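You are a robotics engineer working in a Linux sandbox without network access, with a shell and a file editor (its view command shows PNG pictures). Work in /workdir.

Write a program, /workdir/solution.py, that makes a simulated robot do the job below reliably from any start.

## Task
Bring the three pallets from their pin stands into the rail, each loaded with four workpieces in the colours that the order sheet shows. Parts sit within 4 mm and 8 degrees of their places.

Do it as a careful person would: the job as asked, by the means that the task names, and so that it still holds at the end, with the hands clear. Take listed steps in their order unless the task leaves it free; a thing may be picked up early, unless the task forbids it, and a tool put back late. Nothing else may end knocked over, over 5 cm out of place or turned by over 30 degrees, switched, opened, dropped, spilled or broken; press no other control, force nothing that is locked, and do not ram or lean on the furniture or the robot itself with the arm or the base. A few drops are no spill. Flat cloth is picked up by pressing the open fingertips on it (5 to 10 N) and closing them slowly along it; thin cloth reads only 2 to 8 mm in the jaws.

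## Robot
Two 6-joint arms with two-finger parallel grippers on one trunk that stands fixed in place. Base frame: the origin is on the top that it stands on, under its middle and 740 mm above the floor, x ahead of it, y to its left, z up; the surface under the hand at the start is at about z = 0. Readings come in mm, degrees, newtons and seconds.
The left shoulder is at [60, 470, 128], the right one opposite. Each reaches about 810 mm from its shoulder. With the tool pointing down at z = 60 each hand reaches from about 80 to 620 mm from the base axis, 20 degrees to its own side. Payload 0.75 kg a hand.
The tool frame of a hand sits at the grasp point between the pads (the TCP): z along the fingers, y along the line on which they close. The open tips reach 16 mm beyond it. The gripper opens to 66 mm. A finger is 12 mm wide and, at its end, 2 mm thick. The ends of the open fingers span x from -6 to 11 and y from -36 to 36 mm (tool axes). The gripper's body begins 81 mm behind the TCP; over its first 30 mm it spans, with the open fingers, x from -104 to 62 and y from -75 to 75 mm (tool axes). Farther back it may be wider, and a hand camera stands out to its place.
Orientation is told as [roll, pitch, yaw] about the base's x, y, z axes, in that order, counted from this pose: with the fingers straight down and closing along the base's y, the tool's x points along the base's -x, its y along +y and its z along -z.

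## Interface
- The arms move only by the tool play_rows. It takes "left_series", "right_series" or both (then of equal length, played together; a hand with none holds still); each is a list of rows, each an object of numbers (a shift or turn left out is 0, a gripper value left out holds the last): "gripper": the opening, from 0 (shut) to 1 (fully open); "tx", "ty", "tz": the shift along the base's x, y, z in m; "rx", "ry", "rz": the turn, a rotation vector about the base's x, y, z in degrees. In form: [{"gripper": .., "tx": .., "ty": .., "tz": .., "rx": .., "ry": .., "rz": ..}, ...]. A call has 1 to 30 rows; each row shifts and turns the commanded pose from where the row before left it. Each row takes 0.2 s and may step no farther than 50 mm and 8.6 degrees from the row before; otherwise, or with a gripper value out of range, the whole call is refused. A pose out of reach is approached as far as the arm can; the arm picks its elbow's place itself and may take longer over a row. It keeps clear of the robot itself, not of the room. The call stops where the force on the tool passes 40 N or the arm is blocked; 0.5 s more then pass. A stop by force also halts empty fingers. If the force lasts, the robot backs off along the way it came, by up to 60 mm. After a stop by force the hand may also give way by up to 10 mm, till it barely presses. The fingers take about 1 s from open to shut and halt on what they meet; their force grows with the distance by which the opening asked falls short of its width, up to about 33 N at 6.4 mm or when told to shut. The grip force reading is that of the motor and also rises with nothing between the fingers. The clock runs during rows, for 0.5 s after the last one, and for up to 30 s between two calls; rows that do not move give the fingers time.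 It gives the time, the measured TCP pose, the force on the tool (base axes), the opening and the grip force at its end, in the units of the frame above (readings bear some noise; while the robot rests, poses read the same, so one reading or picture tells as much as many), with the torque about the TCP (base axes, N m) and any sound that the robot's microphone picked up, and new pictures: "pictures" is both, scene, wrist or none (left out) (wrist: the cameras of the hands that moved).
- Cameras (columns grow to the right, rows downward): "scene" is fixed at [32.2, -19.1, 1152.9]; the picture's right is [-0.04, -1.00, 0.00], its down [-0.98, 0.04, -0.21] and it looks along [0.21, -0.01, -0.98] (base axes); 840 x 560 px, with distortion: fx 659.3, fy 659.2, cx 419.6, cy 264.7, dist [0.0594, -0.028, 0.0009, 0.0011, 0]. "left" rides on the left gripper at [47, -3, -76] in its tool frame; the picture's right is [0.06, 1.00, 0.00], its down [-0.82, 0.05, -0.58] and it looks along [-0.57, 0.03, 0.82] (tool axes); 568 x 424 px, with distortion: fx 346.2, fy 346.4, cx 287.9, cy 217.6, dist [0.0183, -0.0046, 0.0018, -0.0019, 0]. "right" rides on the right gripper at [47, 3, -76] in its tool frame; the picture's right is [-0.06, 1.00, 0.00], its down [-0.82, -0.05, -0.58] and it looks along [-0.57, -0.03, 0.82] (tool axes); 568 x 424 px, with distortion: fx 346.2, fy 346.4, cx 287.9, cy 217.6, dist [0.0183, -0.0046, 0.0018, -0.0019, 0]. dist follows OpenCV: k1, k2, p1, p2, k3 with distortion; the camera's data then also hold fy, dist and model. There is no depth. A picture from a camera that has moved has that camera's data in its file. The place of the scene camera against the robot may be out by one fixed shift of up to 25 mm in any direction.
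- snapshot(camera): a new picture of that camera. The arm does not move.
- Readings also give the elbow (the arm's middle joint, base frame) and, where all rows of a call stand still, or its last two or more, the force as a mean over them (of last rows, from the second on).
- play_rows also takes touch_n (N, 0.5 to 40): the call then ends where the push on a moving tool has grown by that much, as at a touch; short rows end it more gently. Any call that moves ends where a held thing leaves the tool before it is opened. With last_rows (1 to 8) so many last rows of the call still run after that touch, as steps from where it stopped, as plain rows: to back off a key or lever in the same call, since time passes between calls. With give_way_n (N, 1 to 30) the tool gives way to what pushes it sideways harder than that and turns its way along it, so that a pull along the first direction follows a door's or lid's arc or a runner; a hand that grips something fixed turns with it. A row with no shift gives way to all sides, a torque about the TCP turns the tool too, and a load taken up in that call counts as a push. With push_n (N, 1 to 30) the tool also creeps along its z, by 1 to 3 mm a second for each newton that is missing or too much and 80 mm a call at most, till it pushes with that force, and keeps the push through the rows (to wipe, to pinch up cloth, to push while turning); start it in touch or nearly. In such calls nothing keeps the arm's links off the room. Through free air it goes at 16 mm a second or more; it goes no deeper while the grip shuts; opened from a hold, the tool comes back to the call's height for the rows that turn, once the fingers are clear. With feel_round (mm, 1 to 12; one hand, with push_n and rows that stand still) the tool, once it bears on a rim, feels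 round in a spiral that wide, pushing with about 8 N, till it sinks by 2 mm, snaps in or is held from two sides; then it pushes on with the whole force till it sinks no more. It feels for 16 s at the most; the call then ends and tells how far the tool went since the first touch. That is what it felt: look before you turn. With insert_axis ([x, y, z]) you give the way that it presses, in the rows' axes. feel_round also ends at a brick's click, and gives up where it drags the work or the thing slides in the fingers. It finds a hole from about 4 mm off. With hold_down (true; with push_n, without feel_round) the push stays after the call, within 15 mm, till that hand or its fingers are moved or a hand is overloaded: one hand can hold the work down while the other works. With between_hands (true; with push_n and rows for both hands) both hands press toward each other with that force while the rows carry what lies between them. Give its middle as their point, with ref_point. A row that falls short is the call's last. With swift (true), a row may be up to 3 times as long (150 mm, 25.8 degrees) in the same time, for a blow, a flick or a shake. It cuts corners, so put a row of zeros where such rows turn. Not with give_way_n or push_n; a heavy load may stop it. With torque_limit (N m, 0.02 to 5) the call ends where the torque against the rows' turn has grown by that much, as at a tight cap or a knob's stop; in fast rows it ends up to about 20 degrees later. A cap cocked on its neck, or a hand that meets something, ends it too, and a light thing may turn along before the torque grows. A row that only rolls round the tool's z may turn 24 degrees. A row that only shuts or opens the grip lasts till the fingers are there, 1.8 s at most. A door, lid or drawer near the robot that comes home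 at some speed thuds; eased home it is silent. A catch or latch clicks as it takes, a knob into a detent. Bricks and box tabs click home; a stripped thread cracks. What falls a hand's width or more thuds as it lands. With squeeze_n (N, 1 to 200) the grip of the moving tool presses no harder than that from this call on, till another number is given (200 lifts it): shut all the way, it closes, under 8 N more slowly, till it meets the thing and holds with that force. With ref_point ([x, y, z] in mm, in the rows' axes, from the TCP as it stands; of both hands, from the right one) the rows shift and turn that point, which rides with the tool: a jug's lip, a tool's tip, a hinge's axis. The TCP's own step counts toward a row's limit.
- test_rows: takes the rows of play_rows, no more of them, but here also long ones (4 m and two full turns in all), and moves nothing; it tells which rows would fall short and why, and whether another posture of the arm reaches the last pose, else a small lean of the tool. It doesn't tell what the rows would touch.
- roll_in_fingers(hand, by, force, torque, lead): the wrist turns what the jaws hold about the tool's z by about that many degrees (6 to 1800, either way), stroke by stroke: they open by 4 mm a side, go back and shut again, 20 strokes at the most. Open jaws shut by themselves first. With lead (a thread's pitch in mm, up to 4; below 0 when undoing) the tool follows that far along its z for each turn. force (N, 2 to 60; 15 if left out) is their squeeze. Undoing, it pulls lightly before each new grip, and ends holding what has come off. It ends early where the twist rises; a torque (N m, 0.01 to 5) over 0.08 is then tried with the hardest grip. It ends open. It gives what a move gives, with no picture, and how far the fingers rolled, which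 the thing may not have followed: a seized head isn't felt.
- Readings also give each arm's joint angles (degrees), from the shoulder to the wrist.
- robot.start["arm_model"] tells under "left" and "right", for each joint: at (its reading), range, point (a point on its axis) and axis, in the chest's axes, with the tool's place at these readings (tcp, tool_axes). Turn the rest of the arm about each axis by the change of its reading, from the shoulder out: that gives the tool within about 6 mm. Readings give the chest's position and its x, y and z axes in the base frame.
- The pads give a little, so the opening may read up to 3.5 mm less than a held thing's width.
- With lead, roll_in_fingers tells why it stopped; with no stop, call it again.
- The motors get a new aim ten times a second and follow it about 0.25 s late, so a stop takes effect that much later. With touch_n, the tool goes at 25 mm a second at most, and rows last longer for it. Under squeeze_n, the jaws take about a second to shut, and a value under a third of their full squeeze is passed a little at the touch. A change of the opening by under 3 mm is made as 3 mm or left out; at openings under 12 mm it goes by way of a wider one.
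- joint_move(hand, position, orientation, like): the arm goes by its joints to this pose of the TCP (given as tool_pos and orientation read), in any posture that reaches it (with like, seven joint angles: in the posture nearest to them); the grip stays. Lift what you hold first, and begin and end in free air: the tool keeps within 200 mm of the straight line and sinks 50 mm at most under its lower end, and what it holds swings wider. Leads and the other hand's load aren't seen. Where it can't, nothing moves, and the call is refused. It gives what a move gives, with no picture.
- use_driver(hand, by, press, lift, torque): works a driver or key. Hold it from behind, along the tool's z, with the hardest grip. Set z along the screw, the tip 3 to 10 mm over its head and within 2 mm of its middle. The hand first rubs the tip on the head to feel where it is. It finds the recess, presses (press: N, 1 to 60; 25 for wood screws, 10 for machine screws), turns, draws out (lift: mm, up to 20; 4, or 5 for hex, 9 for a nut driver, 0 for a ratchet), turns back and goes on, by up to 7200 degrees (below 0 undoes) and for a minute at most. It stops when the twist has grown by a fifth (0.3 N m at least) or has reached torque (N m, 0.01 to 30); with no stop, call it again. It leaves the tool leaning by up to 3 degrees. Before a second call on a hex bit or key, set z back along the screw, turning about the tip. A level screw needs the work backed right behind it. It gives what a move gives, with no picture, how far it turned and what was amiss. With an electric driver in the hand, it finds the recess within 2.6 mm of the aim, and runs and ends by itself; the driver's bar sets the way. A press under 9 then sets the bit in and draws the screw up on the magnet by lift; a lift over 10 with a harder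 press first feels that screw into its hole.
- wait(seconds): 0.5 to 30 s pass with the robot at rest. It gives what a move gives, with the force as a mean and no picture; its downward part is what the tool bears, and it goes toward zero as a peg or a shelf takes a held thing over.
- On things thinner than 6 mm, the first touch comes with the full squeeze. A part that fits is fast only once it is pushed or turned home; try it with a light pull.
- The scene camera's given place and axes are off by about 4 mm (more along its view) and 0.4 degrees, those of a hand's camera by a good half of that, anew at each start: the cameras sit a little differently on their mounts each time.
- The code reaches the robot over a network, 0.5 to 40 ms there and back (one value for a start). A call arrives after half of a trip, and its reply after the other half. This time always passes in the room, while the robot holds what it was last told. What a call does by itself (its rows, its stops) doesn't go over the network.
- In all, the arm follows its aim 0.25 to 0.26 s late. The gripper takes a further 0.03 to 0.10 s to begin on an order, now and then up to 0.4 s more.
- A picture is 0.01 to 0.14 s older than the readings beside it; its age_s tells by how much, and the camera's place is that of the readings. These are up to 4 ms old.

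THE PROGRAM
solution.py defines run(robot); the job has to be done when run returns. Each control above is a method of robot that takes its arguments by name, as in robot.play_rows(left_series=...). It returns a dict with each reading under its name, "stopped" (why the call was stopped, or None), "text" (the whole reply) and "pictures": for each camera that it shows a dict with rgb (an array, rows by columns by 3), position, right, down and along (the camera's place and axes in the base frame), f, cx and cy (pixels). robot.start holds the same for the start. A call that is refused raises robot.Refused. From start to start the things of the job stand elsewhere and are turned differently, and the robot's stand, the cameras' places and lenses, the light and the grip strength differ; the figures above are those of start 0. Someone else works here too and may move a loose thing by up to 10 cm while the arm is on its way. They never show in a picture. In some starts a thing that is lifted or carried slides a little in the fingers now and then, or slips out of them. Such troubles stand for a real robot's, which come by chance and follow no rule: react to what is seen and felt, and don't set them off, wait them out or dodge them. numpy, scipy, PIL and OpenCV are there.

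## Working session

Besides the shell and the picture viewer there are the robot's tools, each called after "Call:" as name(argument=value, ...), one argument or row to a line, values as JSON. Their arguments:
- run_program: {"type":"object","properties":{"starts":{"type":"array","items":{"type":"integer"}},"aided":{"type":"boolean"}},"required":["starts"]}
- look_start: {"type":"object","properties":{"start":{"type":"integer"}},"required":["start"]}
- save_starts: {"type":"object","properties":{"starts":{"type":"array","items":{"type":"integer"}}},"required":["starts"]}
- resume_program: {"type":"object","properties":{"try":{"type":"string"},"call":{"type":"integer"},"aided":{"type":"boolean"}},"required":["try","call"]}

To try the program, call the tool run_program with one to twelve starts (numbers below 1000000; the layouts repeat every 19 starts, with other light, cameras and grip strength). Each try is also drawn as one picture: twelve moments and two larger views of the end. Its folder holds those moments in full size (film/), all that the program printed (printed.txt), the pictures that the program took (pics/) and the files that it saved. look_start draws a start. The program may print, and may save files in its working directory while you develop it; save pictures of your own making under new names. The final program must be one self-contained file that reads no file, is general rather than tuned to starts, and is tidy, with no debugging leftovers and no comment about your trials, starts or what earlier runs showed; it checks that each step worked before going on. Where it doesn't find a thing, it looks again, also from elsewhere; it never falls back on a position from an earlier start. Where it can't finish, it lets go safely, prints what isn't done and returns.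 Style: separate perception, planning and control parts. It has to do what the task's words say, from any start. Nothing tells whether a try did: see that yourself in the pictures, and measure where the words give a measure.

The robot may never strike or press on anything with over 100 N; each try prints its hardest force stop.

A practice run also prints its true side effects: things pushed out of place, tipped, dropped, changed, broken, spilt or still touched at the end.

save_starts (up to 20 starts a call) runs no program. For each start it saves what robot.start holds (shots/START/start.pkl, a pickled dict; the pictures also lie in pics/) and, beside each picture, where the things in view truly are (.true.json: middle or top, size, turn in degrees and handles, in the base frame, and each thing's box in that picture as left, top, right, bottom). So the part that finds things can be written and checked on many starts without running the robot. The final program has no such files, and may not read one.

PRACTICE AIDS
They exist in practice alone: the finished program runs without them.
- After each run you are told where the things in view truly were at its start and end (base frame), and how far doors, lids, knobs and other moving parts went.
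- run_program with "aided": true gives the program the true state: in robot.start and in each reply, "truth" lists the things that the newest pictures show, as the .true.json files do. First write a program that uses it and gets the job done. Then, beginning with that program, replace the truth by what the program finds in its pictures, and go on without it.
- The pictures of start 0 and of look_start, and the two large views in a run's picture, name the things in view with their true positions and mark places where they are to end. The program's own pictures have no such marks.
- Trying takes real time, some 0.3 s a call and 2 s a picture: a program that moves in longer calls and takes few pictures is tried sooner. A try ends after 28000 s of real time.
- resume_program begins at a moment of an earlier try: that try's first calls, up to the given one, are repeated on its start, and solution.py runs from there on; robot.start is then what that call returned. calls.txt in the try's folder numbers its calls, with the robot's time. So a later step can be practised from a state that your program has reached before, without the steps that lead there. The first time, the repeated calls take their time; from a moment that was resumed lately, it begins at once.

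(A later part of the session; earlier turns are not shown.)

```bash
cd /workdir; cat src/a_geometry.py src/g_model.py src/h_arm.py
```

```text
"""Bring three pallets into the rail and load them as the order sheet shows.

Lengths are in mm and angles in degrees.  The world frame is the bench as the
scene camera sees it: z = 0 on its top, y along its slots.  Each arm learns
from its hand camera how its readings relate to that frame.

Parts: geometry, perception, control, planning, and the job that ties them up.
"""
import copy
from collections import Counter
from contextlib import suppress
from dataclasses import dataclass
from typing import NamedTuple

import cv2
import numpy as np
from scipy import ndimage
from scipy.optimize import least_squares, linear_sum_assignment

# =============================================================================
# Geometry
# =============================================================================

X, Y, Z = np.eye(3)

SLOT_PITCH = 50.0
PAD = np.array([3.0, 0.0, 9.0])               # where the pads bear, in the tool frame

PIECE_RADIUS, PIECE_HEIGHT = 20.0, 30.0       # a piece's frame is at its middle
GROOVE_HEIGHT = 8.7                           # the groove round it marks its top

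PALLET_HALF = 52.0                            # a pallet's frame is at its foot
POCKET_OFFSET, POCKET_RADIUS, HOLE_RADIUS = 27.0, 21.3, 10.8
POCKET_FLOOR, POCKET_RIM = 3.0, 14.3
SCREW_OFFSET = 45.0
HANDLE_RADIUS, HANDLE_TOP = 8.0, 56.0
CORNERS = ((1, 1), (1, -1), (-1, 1), (-1, -1))

TRAY_FLOOR = 4.0
STAND_HEIGHT, STAND_PITCH, STAND_SETBACK = 54.0, 160.0, 150.0
PIN_OFFSET, PIN_RADIUS, PIN_TOP = 36.0, 5.0, 66.0
BAYS, BAY_PITCH, RAIL_FLOOR = range(3), 124.0, 3.0     # bay 0 is the left one
RAIL_FROM_SLOT = 20.0                         # its middle, from the slot that it is bolted in
WALL_INNER, WALL_OUTER, WALL_TOP = 55.0, 58.0, 20.0


class Trouble(Exception):
    """A step did not work out; the job takes a fresh look and goes on."""


def turn(vector):
    """Rotation matrix of a rotation vector."""
    return cv2.Rodrigues(np.radians(np.asarray(vector, float)))[0]


def turn_vector(matrix):
    return np.degrees(cv2.Rodrigues(matrix)[0].ravel())


def turn_onto(a, b):
    """The shortest turn that brings direction a onto direction b."""
    return turn(unit(np.cross(a, b)) * angle(a, b))


def norm(v):
    return np.linalg.norm(v, axis=-1)


def apart(a, b):
    """Distance between two points as seen from above."""
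    return norm(a[..., :2] - b[..., :2])


def unit(v):
    return v / np.maximum(norm(v), 1e-12)[..., None]


def angle(a, b):
    return np.degrees(np.arctan2(norm(np.cross(a, b)), a @ b))


def wrap(value, period):
    return (value + period / 2) % period - period / 2


def span(half, step):
    """Evenly spaced values about zero."""
    count = round(half / step)
    return np.arange(-count, count + 1) * float(step)


def grid(*axes):
    return np.stack(np.meshgrid(*axes, indexing="ij"), -1).reshape(-1, len(axes)).astype(float)


def leanings(most, step):
    """Turns that tip the z axis every way, about a step apart."""
    for tilt in np.arange(0, most + 1, step):
        count = max(1, round(360 * np.sin(np.radians(tilt)) / step))
        for heading in np.arange(count) * 360 / count:
            yield turn(turn(Z * heading) @ Y * tilt)


class Pose:
    """A place p and an orientation R."""

    def __init__(self, p, R=np.eye(3)):
        self.p, self.R = np.array(p, float), R

    def __matmul__(self, other):
        if isinstance(other, Pose):
            return Pose(self @ other.p, self.R @ other.R)
        return np.asarray(other, float) @ self.R.T + self.p

    def inverse(self):
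        return Pose(-self.p @ self.R, self.R.T)

    def shifted(self, shift):
        return Pose(self.p + shift, self.R)

    def raised(self, height):
        return Pose([*self.p[:2], height], self.R)

    def flipped(self):
        return Pose(self.p, self.R * [1, -1, -1])

    def moved(self, step):
        """The pose after a step: a shift and a turn about its own origin."""
        return Pose(self.p + step[:3], turn(step[3:]) @ self.R)

    def step_to(self, other):
        return np.r_[other.p - self.p, turn_vector(other.R @ self.R.T)]

    @property
    def axis(self):
        return self.R[:, 2]

    @property
    def tilt(self):
        return angle(self.axis, Z)

    @property
    def slant(self):
        """The tilt, whichever end is up."""
        return min(self.tilt, 180 - self.tilt)

    @property
    def yaw(self):
        return np.degrees(np.arctan2(-self.R[0, 1], self.R[1, 1]))


def upright(p, yaw=0.0):
    return Pose(p, turn(Z * yaw))


def downward(p, yaw=0.0):
    """Tool pose with the fingers straight down."""
    return Pose(p, turn(Z * yaw) @ np.diag([-1.0, 1.0, -1.0]))


def straight(start, goal, stride):
    """Poses on the straight way to a goal, at most a stride apart and closer at both ends."""
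    step = start.step_to(goal)
    count = max(2, int(np.ceil(1.5 * max(norm(step[:3]), 6 * norm(step[3:])) / stride)))
    return [start.moved(step * s * s * (3 - 2 * s)) for s in np.arange(1, count + 1) / count]


def nearest_rotation(columns):
    u, _, vt = np.linalg.svd(np.array(columns, float).T)
    return u @ vt


def seat(pallet, corner):
    """Pose of a piece that is down in one of the pallet's pockets."""
    return pallet @ Pose([*np.multiply(corner, POCKET_OFFSET), POCKET_FLOOR + PIECE_HEIGHT / 2])


def resting_height(pose):
    """How high the middle of a piece is over its lowest point."""
    slant = np.radians(pose.slant)
    return PIECE_HEIGHT / 2 * np.cos(slant) + PIECE_RADIUS * np.sin(slant)


def bay_pose(rail, bay):
    """Pose of a pallet that is flat in the middle of a bay."""
    return Pose(rail + Y * (1 - bay) * BAY_PITCH)


def squared(pose):
    """The same pallet, told with the quarter turn that is nearest to the rail's."""
    return pose @ upright([0, 0, 0], wrap(pose.yaw, 90) - pose.yaw)


# =============================================================================
# Control: the arm's kinematics, its errors and its friction
# =============================================================================

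JOINTS = [0, 1, 3, 4, 5, 6]     # the readings that stand for real joints


class Chain:
    """The arm as its motors report it."""

    def __init__(self, start, hand):
        model = start["arm_model"][hand]
        chest = np.round(start["chest position"])
        self.home = np.array(model["at"], float)[JOINTS]
        self.limits = np.array(model["range"], float)[JOINTS]
        self.points = np.array(model["point"], float)[JOINTS] + chest
        self.axes = unit(np.array(model["axis"], float)[JOINTS])
        self.tool = Pose(model["tcp"] + chest, nearest_rotation(model["tool_axes"]))

    def forward(self, q):
        """The tool's pose, and each joint's axis with a point on it."""
        link, axes, points = Pose([0, 0, 0]), [], []
        for axis, point, change in zip(self.axes, self.points, q - self.home):
            axes.append(link.R @ axis)
            points.append(link @ point)
            R = turn(axis * change)
            link = link @ Pose(point - R @ point, R)
        return link @ self.tool, np.array(axes), np.array(points)

    def pose(self, q):
        return self.forward(q)[0]

    def allows(self, q, margin):
        return np.all((q > self.limits[:, 0] + margin) & (q < self.limits[:, 1] - margin))

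    def inverse(self, pose, q):
        """Joint angles near q that give this pose, or None."""
        for _ in range(40):
            here, axes, points = self.forward(q)
            change = np.linalg.lstsq(jacobian(axes, points, here.p), here.step_to(pose), rcond=None)[0]
            largest = np.abs(change).max()
            q = q + change * min(1, 15 / max(largest, 1e-9))
            if largest < 1e-2:
                return q
        return None


def jacobian(axes, points, point):
    return np.r_[np.radians(np.cross(axes, point - points)).T, axes.T]


class Calibration:
    """What lies between the readings and the tool's true pose in the world.

    A Kalman filter over six joint offsets, the sag of three joints under the
    hand's weight, the base's shift and a small turn of the camera.
    """

    SAGGING = [1, 2, 4]
    SCATTER = np.diag([0.4, 0.4, 0.4, 0.12, 0.12, 0.12]) ** 2

    def __init__(self, chain, mount):
        self.chain, self.mount = chain, mount
        self.state = np.zeros(15)
        self.doubt = np.diag([2.0] * 6 + [0.5] * 3 + [15, 15, 1.5] + [0.2] * 3) ** 2

    def _loads(self, q):
        tool, axes, points = self.chain.forward(q)
        return np.sum(np.cross(Z, tool @ [0, 0, -130] - points) * axes, -1)[self.SAGGING] / 300

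    def _offsets(self, q):
        offsets = self.state[:6].copy()
        offsets[self.SAGGING] += self.state[6:9] * self._loads(q)
        return offsets

    def tool(self, q):
        return self.chain.pose(q + self._offsets(q)).shifted(self.state[9:12])

    def camera(self, q):
        return self.tool(q) @ Pose(self.mount.p, turn(self.state[12:]) @ self.mount.R)

    def joints(self, pose, near):
        """The readings at which the tool truly has this pose, or None."""
        offsets = self._offsets(near)
        true = self.chain.inverse(pose.shifted(-self.state[9:12]), near + offsets)
        return None if true is None else true - self._offsets(true - offsets)

    def _slopes(self, q):
        tool, axes, points = self.chain.forward(q + self._offsets(q))
        moves = jacobian(axes, points, tool @ self.mount.p)
        return np.c_[moves, moves[:, self.SAGGING] * self._loads(q), np.eye(6, 3), np.r_[np.zeros((3, 3)), tool.R]]

    def camera_doubt(self, q):
        slopes = self._slopes(q)
        return slopes @ self.doubt @ slopes.T + self.SCATTER

    def learn(self, q, step, information):
        """Take in that the camera was found this step away from where it was expected."""
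        spread = self.doubt @ self._slopes(q).T
        weight = information @ np.linalg.inv(np.eye(6) + self.camera_doubt(q) @ information)
        if step @ weight @ step > 35:
            return False
        self.state = self.state + spread @ weight @ step
        self.doubt = self.doubt - spread @ weight @ spread.T
        return True


class Friction:
    """How far each joint trails its command: a bias, plus a dead band against the way it turns."""

    def __init__(self):
        self.state = np.c_[np.zeros(6), [0.28, 0.6, 0.42, 0.2, 0.12, 0.25]]
        self.doubt = np.tile(np.diag([0.7, 0.07]) ** 2, (6, 1, 1))

    def lead(self, way):
        return self.state[:, 0] + way * self.state[:, 1]

    def forget(self, degrees):
        self.doubt += np.diag([degrees, degrees / 10]) ** 2

    def learn(self, way, lag):
        row = np.c_[np.ones(6), way]
        spread = np.einsum("jab,jb->ja", self.doubt, row)
        expected = np.sum(spread * row, -1) + 0.1 ** 2 + ((1 - np.abs(way)) * self.state[:, 1]) ** 2
        gain = spread / expected[:, None]
        self.state += gain * (lag - self.lead(way))[:, None]
        self.state[:, 1] = np.clip(self.state[:, 1], 0.05, 1.0)
        self.doubt -= gain[:, :, None] * spread[:, None, :]


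def read_pose(reply, hand):
    roll, pitch, yaw = reply[hand + "_orientation"]
    return Pose(reply[hand + "_tool_pos"], turn(Z * yaw) @ turn(Y * pitch) @ turn(X * roll) @ downward(Z).R)


def read_joints(chain, reply, hand):
    """Joint angles from the tool's pose, which is read more finely than they are."""
    coarse = np.array(reply[hand + "_joint angles"], float)[JOINTS]
    fine = chain.inverse(read_pose(reply, hand), coarse)
    return fine if fine is not None and np.abs(fine - coarse).max() < 0.5 else coarse


# =============================================================================
# Control: moving, gripping and looking with one arm
# =============================================================================

FULL_OPENING = 66.0
SWIFT, STEADY, GENTLE = 36.0, 14.0, 4.0     # strides, in mm a row
STILL = {"tx": 0.0}


def as_row(step):
    return dict(zip(("tx", "ty", "tz", "rx", "ry", "rz"), np.r_[step[:3] / 1000, step[3:]].tolist()))


class Arm:
    """One arm, commanded and read in the world frame."""

    DEAD_ZONE = 0.04        # a joint is not turned round for less

    def __init__(self, robot, hand):
        self.robot, self.hand = robot, hand
        self.chain = Chain(robot.start, hand)
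        self.calibration = Calibration(self.chain, camera_mount(hand))
        self.friction = Friction()
        self.slot_phase = None      # set once the arm has found its place among the slots
        self._read(robot.start)
        self.command, self.way, self.adrift = self.q, np.zeros(6), True

    @property
    def pose(self):
        return self.calibration.tool(self.q)

    @property
    def shoulder(self):
        return self.chain.points[1] + self.calibration.state[9:12]

    def reaches(self, pose, bend=27):
        """Whether the tool gets there with the elbow still bent and no joint near its end."""
        q = self.calibration.joints(pose, self.chain.home)
        return q is not None and q[2] > bend and self.chain.allows(q, 6)

    def keeps_off_itself(self, pose):
        """Whether the robot lets the tool come down to a pose near the arm's own base, with some way to spare."""
        if apart(pose.p, self.shoulder) > 240:
            return True
        outward = unit((pose.p - self.shoulder) * [1, 1, 0])
        way = [downward(self.shoulder + [330, 0, 80]), pose.shifted(140 * outward + 90 * Z),
               pose.shifted(60 * Z - 8 * outward), pose.shifted(-8 * outward)]
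        commands = [self.calibration.joints(pose, self.chain.home) for pose in way]
        if any(q is None for q in commands):
            return False
        rows = [as_row(step) for step in self._steps([self.command, *commands])]
        return "fall short" not in self.robot.test_rows(**{self.hand + "_series": rows})["text"]

    def within_reach(self, pose):
        """The pose, drawn toward the shoulder as far as is needed to reach it."""
        inward = unit((self.shoulder - pose.p) * [1, 1, 0])
        for distance in range(0, 120, 4):
            if self.reaches(pose.shifted(inward * distance)):
                return pose.shifted(inward * distance)
        raise Trouble(f"the {self.hand} hand cannot reach that place")

    def move(self, *goals, stride=SWIFT, opening=None, free=True):
        """Go in straight lines through the goals; gives the shift that is left to the last.

        Each joint is led by its friction.  What is left after a move that
        ends free of any touch corrects that lead.
        """
        poses = [pose for start, goal in zip((self.pose, *goals), goals) for pose in straight(start, goal, stride)]
        first, q, way, commands = self.q, self.q, self.way, []
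        for pose in poses:
            aim = self.calibration.joints(pose, q)
            if aim is None or not self.chain.allows(aim, 2):
                raise Trouble(f"the {self.hand} hand cannot follow that way")
            turning = ((aim - q) * way > 0) | (np.abs(aim - q) > self.DEAD_ZONE)
            q, way = np.where(turning, aim, q), np.where(turning, np.sign(aim - q), way)
            commands.append(q + self.friction.lead(way))
        rows = self._rows([self.command, *commands]) + [STILL]
        if opening is not None:
            rows[0]["gripper"] = opening / FULL_OPENING
        self.command, self.way = commands[-1], way
        self._play(rows)
        left = goals[-1].p - self.pose.p
        self.friction.forget(0.03 + 0.012 * np.abs(self.q - first).max())
        if self.adrift:
            self.command, self.adrift = self.q + self.friction.lead(way), False
        elif free and norm(left) > 30:
            self._halt(f"the {self.hand} hand is held up")
        elif free:
            self.friction.learn(way, self.command - self.q)
        return left

    def settle(self, goal, tolerance, tries=3):
        """Creep to a pose until the tool is within a tolerance of it sideways."""
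        for _ in range(tries):
            left = goal.p - self.pose.p
            if norm(left[:2]) < tolerance and abs(left[2]) < 2:
                return
            self.move(goal, stride=GENTLE)

    def creep(self, goal, way):
        """Go on along a way where something may be met; gives how far short of the goal the tool stays.

        A tool that lags only a little is pressed on, which tells friction from an obstacle.
        """
        short = self.move(goal, stride=GENTLE * 1.5, free=False) @ way
        if 2 < short < 6:
            self.move(goal.shifted(way * min(short, 4)), stride=GENTLE, free=False)
        return (goal.p - self.pose.p) @ way

    def set_opening(self, opening):
        self._play([{"gripper": opening / FULL_OPENING}, STILL, STILL])
        self.friction.forget(0.15)

    def picture(self):
        """What the hand's camera shows, at the pose where it is reckoned to be."""
        reply = self._play([STILL], pictures="wrist")
        return View(reply["pictures"][self.hand]).at(self.calibration.camera(self.q))

    def look(self):
        """A picture without the fingers; the slots in it refine the calibration."""
        view = self.picture()
        mask_fingers(view, self.calibration.mount, self.gap)
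        if self.slot_phase is not None:
            found = fit_slots(view, self.slot_phase, self.calibration.camera_doubt(self.q))
            if found:
                self.calibration.learn(self.q, *found)
        return view.at(self.calibration.camera(self.q))

    def _steps(self, commands):
        poses = [self.chain.pose(q) for q in commands]
        return [start.step_to(end) for start, end in zip(poses, poses[1:])]

    def _rows(self, commands):
        rows = []
        for step in self._steps(commands):
            count = int(max(norm(step[:3]) / 49, norm(step[3:]) / 8.4)) + 1
            rows += [as_row(step / count) for _ in range(count)]
        return rows

    def _play(self, rows, **options):
        for i in range(0, len(rows), 30):
            reply = self.robot.play_rows(**{self.hand + "_series": rows[i:i + 30]}, **options)
            self._read(reply)
            if reply["stopped"] or "out of reach" in reply["text"]:
                self._halt(reply["stopped"] or f"the {self.hand} hand fell short")
        return reply

    def _halt(self, reason):
        """The robot now aims for about where the tool is, and no longer for what it was told."""
        self.command, self.way, self.adrift = self.q + self.friction.lead(0), np.zeros(6), True
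        raise Trouble(reason)

    def _read(self, reply):
        self.q = read_joints(self.chain, reply, self.hand)
        self.gap = reply[self.hand + "_finger_gap"]
```

```bash
cd /workdir; cat src/m_plan.py
```

```text
# =============================================================================
# Planning: room for the gripper
# =============================================================================

CARRY_HEIGHT = 74.0                 # passes over the handles in the rail
ROOM, WAY_ROOM = 6.0, 14.0          # wanted round the gripper at rest, and on its way


@dataclass(frozen=True)
class Handling:
    """How a kind of thing is taken and put down; heights are along its own axis."""
    shape: object
    bottom: float
    held_at: float
    approach: float         # how far above its grasp the fingers are still clear of it
    width: float            # the gap that the jaws read round it
    opening: float          # for coming to it
    release: float          # the opening for letting it go
    mouth: float            # how far above its place it first meets the guides
    viewpoint: tuple        # where it is looked at from, in the frame of its grasp


PIECE = Handling(piece_outline, -PIECE_HEIGHT / 2, 8, 21, 38.8, 54, 46, 11.3, (0, 0, -50))
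PALLET = Handling(pallet_outline, 0, 35, 35, 15.1, 34, 26, 23, (45, 0, -72))


def handling(thing):
    return PALLET if thing.is_pallet else PIECE


class Solid:
    """A box about a pose, with its upright edges rounded."""

    def __init__(self, pose, half, rounding=0.0):
        self.local, self.half, self.rounding = pose.inverse(), np.array(half, float), rounding

    def distance(self, points):
        def outside(excess):
            return norm(np.maximum(excess, 0)) + np.minimum(excess.max(-1), 0)

        excess = np.abs(self.local @ points) - self.half
        return outside(np.c_[outside(excess[:, :2] + self.rounding) - self.rounding, excess[:, 2]])


def column(foot, radius, height):
    return Solid(foot @ Pose(Z * height / 2), [radius, radius, height / 2], radius)


def solids_of(thing):
    if not thing.is_pallet:
        return [column(thing.pose @ Pose(Z * PIECE.bottom), PIECE_RADIUS, PIECE_HEIGHT)]
    return [Solid(thing.pose @ Pose(Z * POCKET_RIM / 2), [PALLET_HALF, PALLET_HALF, POCKET_RIM / 2], 25),
            column(thing.pose, HANDLE_RADIUS, HANDLE_TOP)]


def fixture_solids(rail, sheet, arms):
    """The bench, the camera's mast, the sheet, the arms' bases, the stands and the rail."""
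    solids = [Solid(Pose(-50 * Z), [2000, 2000, 50]), column(Pose(0 * Z), 24, 1000), column(Pose(0 * Z), 55, 30),
              Solid(sheet @ Pose([SHEET_LENGTH / 2, 0, -80]), [SHEET_LENGTH / 2, SHEET_WIDTH / 2, 80])]
    solids += [column(Pose(arm.shoulder).raised(0), 80, 195) for arm in arms]
    for bay in BAYS:
        middle = bay_pose(rail, bay).raised(0)
        solids.append(column(Pose([rail[0] + STAND_SETBACK, rail[1] + (1 - bay) * STAND_PITCH, 0]),
                             PIN_OFFSET + PIN_RADIUS, PIN_TOP))
        for side in (-1, 1):
            solids += [Solid(middle.shifted(X * side * 56.5), [1.5, 68, WALL_TOP]),
                       Solid(middle.shifted(X * side * 58), [2.5, 18, 26]),
                       Solid(middle.shifted(Y * side * BAY_PITCH / 2), [WALL_INNER, 5, 14])]
    return solids


def gripper_points(opening):
    """Points on the fingers, the camera and the gripper's body, in the tool frame."""
    sections = [(16.5, (-2, 3.5, 9), 3), (8, (-3, 10), 7), (0, (-5, 12), 10), (-15, (-7, 15), 18),
                (-35, (-10, 18), 26), (-60, (-14, 22), 36)]     # z, the xs across, thickness
    fingers = [[x, side * (opening / 2 + y), z] for z, xs, thickness in sections
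               for x in xs for y in (0, thickness) for side in (-1, 1)]
    return np.concatenate([fingers, grid([32, 62], [-22, 0, 22], [-62]),
                           grid(np.linspace(-104, 62, 7), np.linspace(-75, 75, 7), [-81, -130])])


def load_points(thing, grip):
    """Points on a held pallet's underside, or on both ends of a held piece, in the tool frame."""
    radius, end = 63 if thing.is_pallet else PIECE_RADIUS, Z * handling(thing).bottom
    return grip @ joined([circle(end, radius, 20), circle(end, radius / 2, 20), circle(-end, radius, 20)]).points


def clearance(points, poses, solids):
    cloud = np.concatenate([pose @ points for pose in poses])
    return min(solid.distance(cloud).min() for solid in solids)


def lifted(pose, points, height=CARRY_HEIGHT):
    """The pose, raised as far as is needed for all the points to be at or above a height."""
    return pose.shifted(Z * max(0.0, height - (pose @ points)[:, 2].min()))


def route(arm, goal, points, solids):
    """Poses for going up, across and down to a goal, by the lowest way that has room."""
    ways = []
    for height in CARRY_HEIGHT + np.array([0, 10, 25, 55, 90]):
        up, over = lifted(arm.pose, points, height), lifted(goal, points, height)
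        near, far = sorted((up, over), key=lambda pose: pose.p[0])
        halfway = up.moved(up.step_to(over) / 2)
        corner = Pose([near.p[0], far.p[1], halfway.p[2]], halfway.R)
        least = min(0, clearance(points, [up], solids) - 1)
        for detour, way in enumerate(([up, over], [up, corner, over], [up, halfway.shifted(90 * X), over])):
            poses = [pose for start, end in zip(way, way[1:]) for pose in straight(start, end, 25)]
            if all(arm.reaches(pose, 22) for pose in way):
                room = clearance(points, poses, solids)
                if room >= WAY_ROOM:
                    return way + [goal]
                if room >= least:
                    ways.append((room - 0.01 * height - detour, way))
    if not ways:
        raise Trouble(f"there is no clear way for the {arm.hand} hand")
    return max(ways, key=lambda one: one[0])[1] + [goal]


def best_pose(arm, options, points, solids, rise, least=0.0):
    """Of (penalty, pose) options, the one that weighs room best against its penalty.

    It has to leave the least room, and the arm has to reach it and to be able to rise from it by so much.
    """
    best, merit = None, -np.inf
    for penalty, pose in sorted(options, key=lambda option: option[0]):
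        if ROOM - penalty <= merit:
            break
        room = min(clearance(points, [pose], solids), ROOM)
        if (room > least and room - penalty > merit and arm.reaches(pose)
                and arm.reaches(pose.shifted(Z * rise), 22) and arm.keeps_off_itself(pose)):
            best, merit = pose, room - penalty
    if best is None:
        raise Trouble(f"there is no room for the {arm.hand} hand")
    return best


def plan_grasp(arm, thing, yaw, solids):
    """Tool pose for taking a thing: at about this yaw, deep and from its top, as far as there is room.

    A toppled piece whose flanks cannot be got at is taken across its edges.
    """
    rule, options = handling(thing), []
    top = thing.pose.axis if thing.pose.slant > 5 else Z * np.sign(thing.pose.axis[2])
    for up in (end for end in (top, -top) if end[2] > -0.3):
        for roll, lean, higher in grid(yaw + np.arange(-180, 180, 15), span(88, 8), [0, 7 if thing.is_pallet else 3]):
            R = turn_onto(Z, up) @ downward(Z, roll).R @ turn(Y * lean)
            pose = Pose(thing.pose.p + up * (rule.held_at + higher) - R @ PAD, R)
            if abs(pose.yaw) < 85 and pose.tilt > 130:
                options.append((0.04 * abs(pose.yaw - yaw) + 0.2 * angle(-pose.axis, top) + 0.1 * pose.slant + higher, pose))
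    points = np.concatenate([gripper_points(rule.opening), gripper_points(FULL_OPENING) + rule.viewpoint])
    rise = max(rule.approach + 12, CARRY_HEIGHT + 10 - thing.pose.p[2] - rule.bottom)
    if thing.is_toppled:
        with suppress(Trouble):
            return best_pose(arm, options, points, solids, rise, least=2.5)
        options += [(higher, downward(thing.pose.p + Z * higher, roll) @ Pose(-PAD))
                    for roll, higher in grid(span(75, 15), [0, 2, 4])]
    return best_pose(arm, options, points, solids, rise)


def plan_side_look(arm, piece, solids):
    """Tool pose from which the camera has a free view of a piece's flank, as square on as can be."""
    middle = np.array([-5.0, 0, 55])
    sight = arm.calibration.mount.p - middle
    options = []
    for yaw, lean in grid(span(75, 15), span(48, 8)):
        R = downward(Z, yaw).R @ turn(Y * lean)
        options.append((0.02 * abs(yaw) + 0.03 * abs(lean) + 0.2 * abs(angle(R @ sight, piece.pose.axis) - 90),
                        Pose(piece.pose.p - R @ middle, R)))
    ray = middle + np.outer(np.arange(24, 100, 6), unit(sight))
    return best_pose(arm, options, np.concatenate([gripper_points(FULL_OPENING), ray]), solids, 40)


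def plan_set_down(arm, thing, grip, spots, solids):
    """Tool pose that lays a held thing on one of these (penalty, point) spots, as near to upright as it will lie."""
    options = []
    for yaw, swing in grid(span(75, 15), np.arange(0, 57, 8)):
        held = downward(0 * Z, yaw) @ grip
        held = held.moved(np.r_[0, 0, 0, unit(np.cross(held.axis, Z)) * min(swing, held.tilt)])
        if abs(wrap(held.tilt, 90)) < 20:
            height = 0 if thing.is_pallet else resting_height(held)
            options += [(penalty + 0.02 * abs(yaw) + 0.03 * swing + 0.15 * held.tilt,
                         Pose(point + Z * height, held.R) @ grip.inverse()) for penalty, point in spots]
    return best_pose(arm, options, gripper_points(handling(thing).opening), solids, CARRY_HEIGHT + 10)


def settled(piece_pose):
    """How a piece comes to lie on the bench when it is let go in this pose."""
    axis = unit(piece_pose.axis * (Z if piece_pose.slant < 53 else X + Y))
    pose = Pose(piece_pose.p, turn_onto(piece_pose.axis, axis) @ piece_pose.R)
    return pose.raised(resting_height(pose))


def plan_release(arm, thing, grip, target, yaw, solids):
    """Tool pose that stands a held thing at a target, at about this yaw; a little above it if the fingers need that."""
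    rule = handling(thing)
    if thing.is_pallet:
        poses = [target @ upright([0, 0, 0], quarter) @ grip.inverse() for quarter in (0, 90, 180, 270)]
    else:
        turns = [downward(Z, yaw + extra).R for extra in span(90, 15)]
        turns = [turn_onto(R @ grip.axis, Z) @ R for R in turns]
        poses = [Pose(target.p - R @ grip.p, R) for R in turns]
    options = [(0.1 * abs(pose.yaw - yaw) + 1.2 * higher, pose.shifted(Z * higher))
               for pose in poses if abs(pose.yaw) < 100 for higher in (0, 2, 4, 6)]
    return best_pose(arm, options, gripper_points(rule.release), solids, CARRY_HEIGHT - target.p[2] - rule.bottom)


def plan_looks(arm, spot, solids):
    """Tool poses from which the camera sees a spot on the bench past the fingertips, from up to three sides."""
    poses = []
    for yaws in ((-50, -70, -30), (0, -15, 15), (50, 70, 30)):
        options = [(0.05 * (abs(yaw - yaws[0]) + abs(back - 75)),
                    upright(spot * [1, 1, 0], yaw) @ downward([-back, 0, 155]))
                   for yaw, back in grid(yaws, [-15, 15, 45, 75, 105, 135])]
        with suppress(Trouble):
            poses.append(best_pose(arm, options, gripper_points(FULL_OPENING), solids, 0))
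    return poses


# =============================================================================
# Planning: what goes where, and by which hand
# =============================================================================

class Place(NamedTuple):
    bay: int
    corner: tuple = None    # a pocket; None stands for the bay itself

    def __str__(self):
        bay = f"the {('left', 'middle', 'right')[self.bay]} bay"
        if self.corner is None:
            return bay
        return f"the {'back' if self.corner[0] > 0 else 'front'} {'left' if self.corner[1] > 0 else 'right'} pocket of {bay}"

    @property
    def yaw(self):
        """The tool's yaw at which the fingers have most room here."""
        return 45.0 * self.corner[0] * self.corner[1] if self.corner else 0.0


class Bench:
    """What is known to be where, and what is still to do."""

    REACH, EASY_REACH, HANDOVER = 590.0, 480.0, 5000.0

    def __init__(self, rail, sheet, arms):
        self.rail, self.sheet, self.arms = rail, sheet, arms
        self.wanted = {Place(bay): "pallet" for bay in BAYS}
        self.things, self.bare = [], None
        self.done = {}              # place: the thing that was seen, from close by, to sit in it
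        self.setbacks = Counter()   # by place
        self.vanished = []          # things that dropped out of the scene camera's sight, the latest first
        self.phantoms = []          # things that a close look did not bear out

    def refresh(self, view):
        """Take stock from a picture of the scene camera."""
        self.sheet = find_sheet(view) or self.sheet
        done = {place: thing for place, thing in self.done.items()
                if place.corner is None and handle_blueness(view, thing.pose) > 0.5}
        pallets = list(done.values())
        pallets += [pallet for pallet in find_pallets(view, self.sheet) if not pallet.among(pallets + self.phantoms)]
        pieces = [piece for piece in find_pieces(view, self.sheet, self.rail, pallets) if not piece.among(self.phantoms)]
        if self.things:
            for piece in pieces:
                piece.sure = any(old.sure and not old.is_toppled and old.kind == piece.kind
                                 and apart(old.pose.p, piece.pose.p) < 8 for old in self.things)
        for place in self.done:
            if place.corner and Place(place.bay) in done:
                done.update({place: piece for piece in pieces if piece.kind == self.wanted[place]
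                             and apart(piece.pose.p, self.pose_of(place).p) < 6})
        vanished = [thing for thing in self.things if not thing.among(pallets + pieces)]
        self.vanished = vanished + [thing for thing in self.vanished if not thing.among(vanished + pallets + pieces)]
        self.done, self.things, self.bare = done, pallets + pieces, bare_bench(view)

    def doubt(self, thing):
        """Note that a close look did not find a thing, so that the scene camera is not trusted there."""
        self.phantoms.append(Thing(thing.kind, thing.pose))
        self.done = {place: other for place, other in self.done.items() if other is not thing}

    def note_found(self, thing):
        """Add a thing that was found from close by; what seemed to be under a pallet cannot be relied on."""
        if thing.is_pallet:
            self.things = [other for other in self.things if other not in self.pieces_on(thing)]
        self.things.append(thing)

    def lacking(self):
        """The kinds of which fewer things are known than are wanted."""
        return list((Counter(self.wanted.values()) - Counter(thing.kind for thing in self.things)).elements())

    def search_spots(self, kind, widely):
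        """Where to look for a thing: where one was last, and then all over the bench from there outward."""
        spots = [thing.pose.p for thing in self.vanished if thing.kind == kind][:3]
        start = spots[0] if spots else self.rail
        everywhere = sorted(grid([130, 300, 470], span(510, 170), [0]), key=lambda spot: apart(spot, start))
        return spots + (everywhere if widely else [])

    def nearest_arm(self, point):
        return min(self.arms, key=lambda arm: apart(point, arm.shoulder))

    def pose_of(self, place):
        middle = bay_pose(self.rail, place.bay)
        if place.corner is None:
            return middle
        pallet = self.done.get(Place(place.bay))
        return seat(pallet.pose if pallet else middle, place.corner)

    def loose(self):
        return [thing for thing in self.things if thing not in self.done.values()]

    def open_places(self):
        return [place for place in self.wanted if place not in self.done]

    def pieces_on(self, pallet):
        return [thing for thing in self.things
                if pallet.is_pallet and not thing.is_pallet and apart(thing.pose.p, pallet.pose.p) < PALLET_HALF]

    def is_sunk(self, piece):
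        return any(norm(piece.pose.p - self.pose_of(place).p) < 8 for place in self.wanted
                   if place.corner and Place(place.bay) in self.done)

    def solids(self, but=()):
        return fixture_solids(self.rail, self.sheet, self.arms) + [
            solid for thing in self.things if thing not in but for solid in solids_of(thing)]

    def solids_round(self, thing):
        """All but a thing and what it carries."""
        return self.solids([thing, *self.pieces_on(thing)])

    def blockers(self, thing, place):
        """Loose things that would be under this one at a place."""
        def size(one):
            return PALLET_HALF + 4 if one.is_pallet else PIECE_RADIUS + 2

        return [other for other in self.loose() if other not in (thing, *self.pieces_on(thing))
                and apart(other.pose.p, self.pose_of(place).p) < size(thing) + size(other)]

    def strain(self, arm, point):
        distance = apart(point, arm.shoulder)
        return self.HANDOVER * (distance > self.REACH) + 3 * max(0, distance - self.EASY_REACH)

    def effort(self, arm, thing, place):
        start, end = thing.pose.p, self.pose_of(place).p
        return apart(start, end) + 2 * self.strain(arm, start) + self.strain(arm, end)

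    def next_move(self, busy):
        """(arm, thing, place) for the next step, or None; a place of None means out of the way."""
        places, things = self.open_places(), self.loose()
        costs = np.array([[min(self.effort(arm, thing, place) for arm in self.arms) if thing.kind == self.wanted[place]
                           else 1e6 for place in places] for thing in things]).reshape(len(things), len(places))
        moves = [(min(self.arms, key=lambda arm: self.effort(arm, things[i], places[j])), things[i], places[j])
                 for i, j in zip(*linear_sum_assignment(costs))
                 if costs[i, j] < 1e6 and (things[i].is_pallet or Place(places[j].bay) in self.done)]

        def rank(move):
            arm, thing, place = move
            in_rail = np.all(np.abs(thing.pose.p - self.rail)[:2] < [WALL_OUTER, 1.5 * BAY_PITCH])
            return (self.setbacks[place] // 3, not thing.is_pallet, bool(self.blockers(thing, place)), not in_rail,
                    arm is not busy, -abs(place.bay - 1), place)

        if not moves:
            return None
        arm, thing, place = min(moves, key=rank)
        for blocker in self.blockers(thing, place):
            return self.nearest_arm(blocker.pose.p), blocker, None
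        return arm, thing, place if self.effort(arm, thing, place) < self.HANDOVER else None

    def free_spots(self, thing):
        """(penalty, point) for some spots on the bare bench: roomy, near a thing and best in reach of both hands."""
        points, room = self.bare
        need = 75 if thing.is_pallet else 42
        room = np.min([room + 12] + [solid.distance(points + Z * 10) for solid in self.solids([thing])[1:]], 0)
        usable = (room > need) & (points[:, 0] > 110) & (points[:, 0] < 520)
        if not usable.any():
            raise Trouble("there is no free spot on the bench")
        points, room = points[usable], room[usable]
        distances = np.array([apart(points, arm.shoulder) for arm in self.arms])
        penalties = (0.01 * apart(points, thing.pose.p) + 0.05 * np.maximum(need + 40 - room, 0) + 100 * (distances.min(0) < 200)
                     + (1 if thing.is_toppled else 10) * np.sum(distances > self.REACH - 40, 0))
        return [(penalties[i], points[i]) for i in peaks(1000 - penalties, points, 50, 8)]
```

```bash
cd /workdir; cat src/p_job.py
```

```text
# =============================================================================
# The job
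# =============================================================================

class Job:
    MOST_PASSES = 40

    def __init__(self, robot):
        self.robot = robot
        self.arms = [Arm(robot, hand) for hand in ("left", "right")]
        self.busy = None            # the arm that is out over the bench
        self.load = None            # what it holds, and that thing's pose in the tool frame
        self.bench = self.scene = self.slot_phase = None
        self.sightings = {}         # bay: the arm that measured it, and the pose that it found
        self.moves_left = 80
        self.sweeps_left = 2        # searches of the whole bench that may still come to nothing

    def run(self):
        for _ in range(self.MOST_PASSES):
            try:
                if self.work() or not (self.moves_left and self.sweeps_left):
                    break
            except (Trouble, self.robot.Refused) as trouble:
                print("Taking a fresh look:", trouble)
        self.finish()

    def work(self):
        """One pass over what is left of the job; tells whether all is done."""
        if self.still_held(self.busy):
            self.set_aside(self.busy)
        self.survey()
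        self.read_sheet()
        self.find_what_lacks()
        while self.moves_left and (move := self.bench.next_move(self.busy)):
            self.moves_left -= 1
            self.bring(*move)
        if self.bench.open_places():
            return False
        for bay, (arm, _) in self.sightings.items():
            self.bring(arm, self.bench.done[Place(bay)], Place(bay))
        self.survey()
        return not self.bench.open_places()

    def finish(self):
        try:
            if self.still_held(self.busy):
                self.let_down(self.busy)
            self.use(None)
        except (Trouble, self.robot.Refused) as trouble:
            print("Could not draw back:", trouble)
        if self.bench is None:
            print("Not done: the rail and the order sheet were not found, so nothing was moved.")
        elif self.bench.open_places():
            for place in self.bench.open_places():
                print(f"Not done: {self.bench.wanted[place]} in {place}.")
        else:
            print("All three pallets are in the rail, loaded as the sheet shows.")

    # --- Taking stock

    def survey(self):
        self.use(None)
        if self.bench is None:
            for arm in self.arms:
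                arm.move(arm.pose.raised(max(arm.pose.p[2], 200)), self.rest_pose(arm), opening=FULL_OPENING)
        view = View(self.robot.snapshot(camera="scene")["pictures"]["scene"])
        if self.bench is None:
            self.lay_out(view)
        self.bench.refresh(view.at(self.scene))

    def lay_out(self, view):
        """Find what stays put: the bench's slots, the rail and the order sheet."""
        aligned = align_scene(view)
        if aligned is None:
            raise Trouble("the bench is not in sight")
        self.scene, self.slot_phase = aligned
        view = view.at(self.scene)
        rail, sheet = find_rail(view, self.slot_phase), find_sheet(view)
        if rail is None or sheet is None:
            raise Trouble("the rail or the order sheet is not in sight")
        self.bench = Bench(rail, sheet, self.arms)
        self.note_order(view, sheet)

    def note_order(self, view, sheet):
        self.bench.wanted.update({Place(*pocket): colour for pocket, colour in read_order(view, sheet).items()})

    def read_sheet(self):
        """Read with a hand's camera what the scene camera could not make out."""
        for bay in BAYS:
            for aside in (0, 40, -40):
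                if any(Place(bay, corner) not in self.bench.wanted for corner in CORNERS):
                    diagram = self.bench.sheet @ disc_middle(bay, (0, 0))
                    arm = self.use(self.bench.nearest_arm(diagram))
                    self.travel(arm, arm.within_reach(
                        downward(diagram + [-150, aside, 130]) @ Pose([0, 0, 0], turn(-Y * 35))))
                    view = arm.look()
                    fit = view.fit(sheet_outline, self.bench.sheet, [8, 8, 4, 1, 3, 3], (16, 8, 4, 2))
                    if fit.support > 0.5:
                        self.note_order(view, fit.pose)
        if len(self.bench.wanted) < len(BAYS) * (1 + len(CORNERS)):
            raise Trouble("the order sheet cannot be read")

    def find_what_lacks(self):
        """Look from close by for what the scene camera does not show; all over, once nothing else is left to do."""
        widely = self.bench.next_move(self.busy) is None and bool(self.bench.open_places())
        for kind in self.bench.lacking():
            if thing := self.search(kind, self.bench.search_spots(kind, widely)):
                self.bench.note_found(thing)
        if widely and self.bench.next_move(self.busy) is None:
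            self.bench.phantoms.clear()
            self.sweeps_left -= 1

    def search(self, kind, spots):
        """A thing of this kind that is not known yet, from pictures of one spot after another; or None."""
        for spot in spots:
            arm, views = self.bench.nearest_arm(spot), []
            for pose in plan_looks(arm, spot, self.bench.solids()):
                with suppress(Trouble):
                    self.travel(self.use(arm), pose)
                    views.append(arm.look())
            if len(views) > 1 and (thing := find_stray(views, kind, spot, self.bench.things)):
                return thing
        return None

    def take_bearings(self, arm):
        """Teach an arm where it is: the slots tell all but which slot is which, and a bay tells that."""
        bays = sorted((bay_pose(self.bench.rail, bay).p for bay in BAYS), key=lambda p: apart(p, arm.shoulder))
        outward = Y * np.sign(arm.shoulder[1])
        arm.calibration.mount = measure_mount(View(self.robot.start["pictures"][arm.hand]), arm.hand,
                                              self.robot.start[arm.hand + "_finger_gap"]) or arm.calibration.mount
        for bay, back, aside in ((bays[0], 55, 0), (bays[0], 80, 20), (bays[1], 45, 20), (bays[0], 30, -30)):
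            self.travel(arm, arm.within_reach(downward(bay + [-back, 0, 185] + outward * aside)))
            view = arm.look()
            slots = fit_slots(view, self.slot_phase, arm.calibration.camera_doubt(arm.q))
            seen = find_bay(view.at(view.pose.moved(slots[0])), bay, 58) if slots else None
            if seen is not None:
                step = slots[0] + np.r_[round((bay - seen)[0] / SLOT_PITCH) * SLOT_PITCH, (bay - seen)[1], np.zeros(4)]
                if arm.calibration.learn(arm.q, step, slots[1] + np.diag([0, 1 / 3 ** 2, 0, 0, 0, 0])):
                    break
        else:
            raise Trouble(f"the {arm.hand} hand's camera does not find the rail")
        arm.slot_phase = self.slot_phase
        for aside, yaw in ((60, 45), (140, -45)):
            self.travel(arm, downward(bays[0] + [-30, 0, 160] + outward * aside, yaw))
            arm.look()

    def sight_bay(self, arm, bay):
        """Measure a bay along the rail with the arm that is to put a pallet into it."""
        middle = bay_pose(self.bench.rail, bay)
        for back, height in ((45, 150), (60, 175), (35, 165)):
            self.travel(arm, arm.within_reach(downward(middle.p + [-back, 0, height])))
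            view = arm.look()
            seen = find_bay(view, middle.p, 12)
            if seen is not None:
                arm.calibration.learn(arm.q, np.r_[0, (middle.p - seen)[1], np.zeros(4)], np.diag([0, 4, 0, 0, 0, 0]))
                middle.p[1] = (arm.calibration.camera(arm.q) @ (view.pose.inverse() @ seen))[1]
                break
        self.sightings[bay] = arm, middle

    # --- Getting about

    @staticmethod
    def rest_pose(arm):
        return downward([300, 560 * np.sign(arm.shoulder[1]), 230])

    def use(self, arm):
        """Make this the arm that works, with the other one out of the way and out of the picture."""
        if self.busy not in (None, arm):
            self.travel(self.busy, self.rest_pose(self.busy))
        self.busy = arm
        if arm and arm.slot_phase is None:
            self.take_bearings(arm)
        return arm

    def travel(self, arm, goal):
        """Straight up out of whatever the hand is in, across, and down to a goal; an empty hand opens."""
        if self.load:
            points = np.concatenate([gripper_points(arm.gap), load_points(*self.load)])
            solids = self.bench.solids_round(self.load[0])
        else:
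            points, solids = gripper_points(FULL_OPENING), self.bench.solids()
        up, *onward = route(arm, goal, points, solids)
        if up.p[2] > arm.pose.p[2] + 1:
            arm.move(up, stride=STEADY)
            if arm.pose.p[2] < up.p[2] - 4:
                arm.move(up, stride=STEADY)
        arm.move(*onward, opening=None if self.load else FULL_OPENING)

    # --- Moving one thing

    def bring(self, arm, thing, place):
        """Get a thing into a place, or out of the way, and see from close by that it is there."""
        self.use(arm)
        self.bench.setbacks[place] += 1
        if place and thing.is_pallet and self.sightings.get(place.bay, [None])[0] is not arm:
            self.sight_bay(arm, place.bay)
        yaw = place.yaw if place else 0.0
        if not thing.sure:
            self.examine(arm, thing, yaw)
            self.find_top(arm, thing)
        for attempt in range(4):
            self.examine(arm, thing, yaw)
            miss = self.miss(thing, place)
            if miss < (1.8 if attempt < 2 and place not in self.bench.done else 2.6):
                self.bench.done[place] = thing
                del self.bench.setbacks[place]
                return
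            self.bench.done.pop(place, None)
            self.pick(arm, thing, yaw)
            if place is None or thing.is_toppled or self.load[1].tilt < 150:
                self.set_aside(arm)
                return
            if np.isfinite(miss):
                self.centre(arm, place)
            elif not self.put(arm, place):
                break
        if thing.is_pallet:
            del self.sightings[place.bay]
        raise Trouble(f"the {thing} does not go into {place}")

    def target_of(self, place):
        return self.bench.pose_of(place) if place.corner else self.sightings[place.bay][1]

    def miss(self, thing, place):
        """How far a thing that is down in its place is from the middle of it; infinite if it is not down."""
        if place is None:
            return np.inf
        offset = self.target_of(place).step_to(thing.pose)
        if norm(offset[:2]) > (7 if thing.is_pallet else 4) or abs(offset[2]) > 4.5 or thing.pose.tilt > 3:
            return np.inf
        if thing.is_pallet:
            return norm(offset[:2]) + abs(np.radians(offset[5])) * POCKET_OFFSET * 2 ** 0.5
        return 0.0

    def examine(self, arm, thing, yaw):
        """Bring a thing's pose up to date with the hand's camera."""
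        grasp = self.grasp_for(arm, thing, yaw)
        for shift in ([0, 0, 0], [15, 8, -25]):
            self.travel(arm, arm.within_reach(grasp @ Pose(np.add(handling(thing).viewpoint, shift))))
            view = arm.look()
            if thing.is_pallet:
                pose = locate_pallet(view, thing.pose, [piece.pose for piece in self.bench.pieces_on(thing)])
            else:
                pose = locate_piece(view, thing.pose, self.bench.is_sunk(thing))
                if pose and pose.slant < 5 and colour_of(view, pose) != thing.kind:
                    pose = None
            if pose:
                thing.pose = pose
                self.bench.phantoms = [phantom for phantom in self.bench.phantoms if not phantom.among([thing])]
                return
        self.bench.doubt(thing)
        raise Trouble(f"the {thing} is not where it was")

    def find_top(self, arm, piece):
        """Tell by its groove which way up a piece is that may have tumbled."""
        self.travel(arm, plan_side_look(arm, piece, self.bench.solids([piece])))
        view, sunk = arm.look(), self.bench.is_sunk(piece)
        pose = locate_piece(view, piece.pose, sunk) or piece.pose
        if groove_contrast(view, pose) < (PLAIN_GROOVE if sunk else groove_contrast(view, pose.flipped())):
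            piece.pose = piece.pose.flipped()
        piece.sure = True

    def grasp_for(self, arm, thing, yaw):
        return plan_grasp(arm, thing, thing.pose.yaw if thing.is_pallet else yaw, self.bench.solids([thing]))

    def pick(self, arm, thing, yaw):
        rule, grasp = handling(thing), self.grasp_for(arm, thing, yaw)
        above = grasp.shifted(-grasp.axis * rule.approach)
        if norm(arm.pose.step_to(grasp)[3:]) > 20:
            self.travel(arm, grasp @ Pose(rule.viewpoint))
        arm.move(above.shifted(-grasp.axis * 12), stride=STEADY, opening=rule.opening)
        arm.move(above, stride=GENTLE)
        arm.settle(above, 1.2)
        if arm.creep(grasp, grasp.axis) > 4:
            arm.move(above, stride=STEADY, free=False)
            raise Trouble(f"the fingers do not get down round the {thing}")
        arm.set_opening(0)
        if abs(arm.gap - rule.width) > (13 if thing.is_toppled else 2.5):
            arm.set_opening(rule.opening)
            raise Trouble(f"the fingers missed the {thing}")
        grip = arm.pose.inverse() @ thing.pose
        self.load = thing, grip.shifted(-Y * (grip @ (Z * rule.held_at))[1])

    def put(self, arm, place):
        """Carry the load to a place, measure both from above and lower it in; tells whether that worked."""
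        target, taken = self.target_of(place), self.load[1]
        for _ in range(3):
            view = self.hover(arm, target, place.yaw)
            if place.corner:
                if angle(self.load[1].axis, taken.axis) > 6:
                    break
                target = self.measure_pocket(view, place)
            if self.lower(arm, target, place.yaw):
                return True
        return False

    def set_aside(self, arm):
        """Lay the load on the bare bench, turned toward upright."""
        thing, grip = self.load
        tool = plan_set_down(arm, thing, grip, self.bench.free_spots(thing), self.bench.solids_round(thing))
        self.travel(arm, tool.shifted(Z * 45))
        arm.move(tool.shifted(Z * 20), stride=STEADY)
        arm.move(tool.shifted(Z * 10), stride=GENTLE, free=False)
        self.let_down(arm)

    def still_held(self, arm):
        """Whether there is a load in the fingers; a lost one is noted as last seen under the hand."""
        if self.load and arm.gap < handling(self.load[0]).width / 2:
            (thing, grip), self.load = self.load, None
            thing.pose = Pose(arm.pose @ grip.p).raised(-handling(thing).bottom)
            thing.sure = thing.is_pallet
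        return self.load is not None

    def hover(self, arm, target, yaw):
        """Hold the load over a target and see how it sits in the fingers; gives the picture."""
        thing, grip = self.load
        tool = lifted(self.release_for(arm, target, yaw), load_points(thing, grip))
        self.travel(arm, arm.within_reach(tool @ Pose(-X * (0 if thing.is_pallet else 15))))
        return self.measure_load(arm)

    def measure_load(self, arm):
        thing, grip = self.load
        view = arm.look()
        fit = held_thing(view.at(arm.pose.inverse() @ view.pose), handling(thing).shape, grip)
        if arm.gap < handling(thing).width / 2 or fit.support < 0.45:
            raise Trouble(f"the {thing} is not seen in the fingers")
        self.load = thing, fit.pose
        return view

    def measure_pocket(self, view, place):
        pallet = self.bench.done[Place(place.bay)]
        thing, grip = self.load
        pieces = [piece.pose for piece in self.bench.pieces_on(pallet) if piece is not thing] + [self.busy.pose @ grip]
        fit = settle_pallet(view, upright(pallet.pose.raised(RAIL_FLOOR).p, pallet.pose.yaw), 6, span(3, 3),
                            [3, 3, 1, 0.3, 0.3, 2], pieces)
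        if fit.support < 0.5:
            raise Trouble(f"{place} is not found, or not empty")
        pallet.pose = fit.pose
        return Pose(seat(fit.pose, place.corner).p)

    def release_for(self, arm, target, yaw):
        thing, grip = self.load
        return plan_release(arm, thing, grip, target, yaw, self.bench.solids_round(thing))

    def lower(self, arm, target, yaw):
        """Ease the load down to a target and let go; tells whether it got there unhindered."""
        tool, mouth = self.release_for(arm, target, yaw), handling(self.load[0]).mouth
        arm.move(tool.raised(arm.pose.p[2]), tool.shifted(Z * (mouth + 17)), stride=STEADY)
        for height in (10, 4.5):
            arm.move(tool.shifted(Z * (mouth + height)), stride=GENTLE)
        arm.settle(tool.shifted(Z * (mouth + 4)), 0.7)
        for height in np.linspace(mouth, 0.5, round(mouth / 5.5) + 1)[1:]:
            if arm.creep(tool.shifted(Z * height), -Z) > 3.2:
                return False
        if self.load[0].is_pallet:
            self.measure_load(arm)
            if (arm.pose @ self.load[1]).tilt > 4:
                return False
        self.release(arm, target)
        return True

    def centre(self, arm, place):
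        """Ease a pallet that is down in its bay into the middle of it."""
        target = self.target_of(place)
        tool = self.release_for(arm, target, 0.0).raised(arm.pose.p[2])
        arm.move(tool.shifted(Z * 3), stride=GENTLE)
        arm.settle(tool.shifted(Z * 2.5), 0.7)
        arm.move(tool, stride=GENTLE, free=False)
        self.release(arm, target)

    def release(self, arm, target):
        thing = self.load[0]
        arm.set_opening(handling(thing).release)
        thing.pose, self.load = target, None

    def let_down(self, arm):
        """Lower the load onto whatever is under it and let go."""
        thing, grip = self.load
        while (arm.pose @ load_points(thing, grip))[:, 2].min() > 1:
            if arm.creep(arm.pose.shifted(-Z * 5), -Z) > 3:
                break
        thing.sure = not thing.is_toppled and thing.sure
        arm.set_opening(handling(thing).opening)
        thing.pose, self.load = squared(arm.pose @ grip) if thing.is_pallet else settled(arm.pose @ grip), None


def run(robot):
    Job(robot).run()
```

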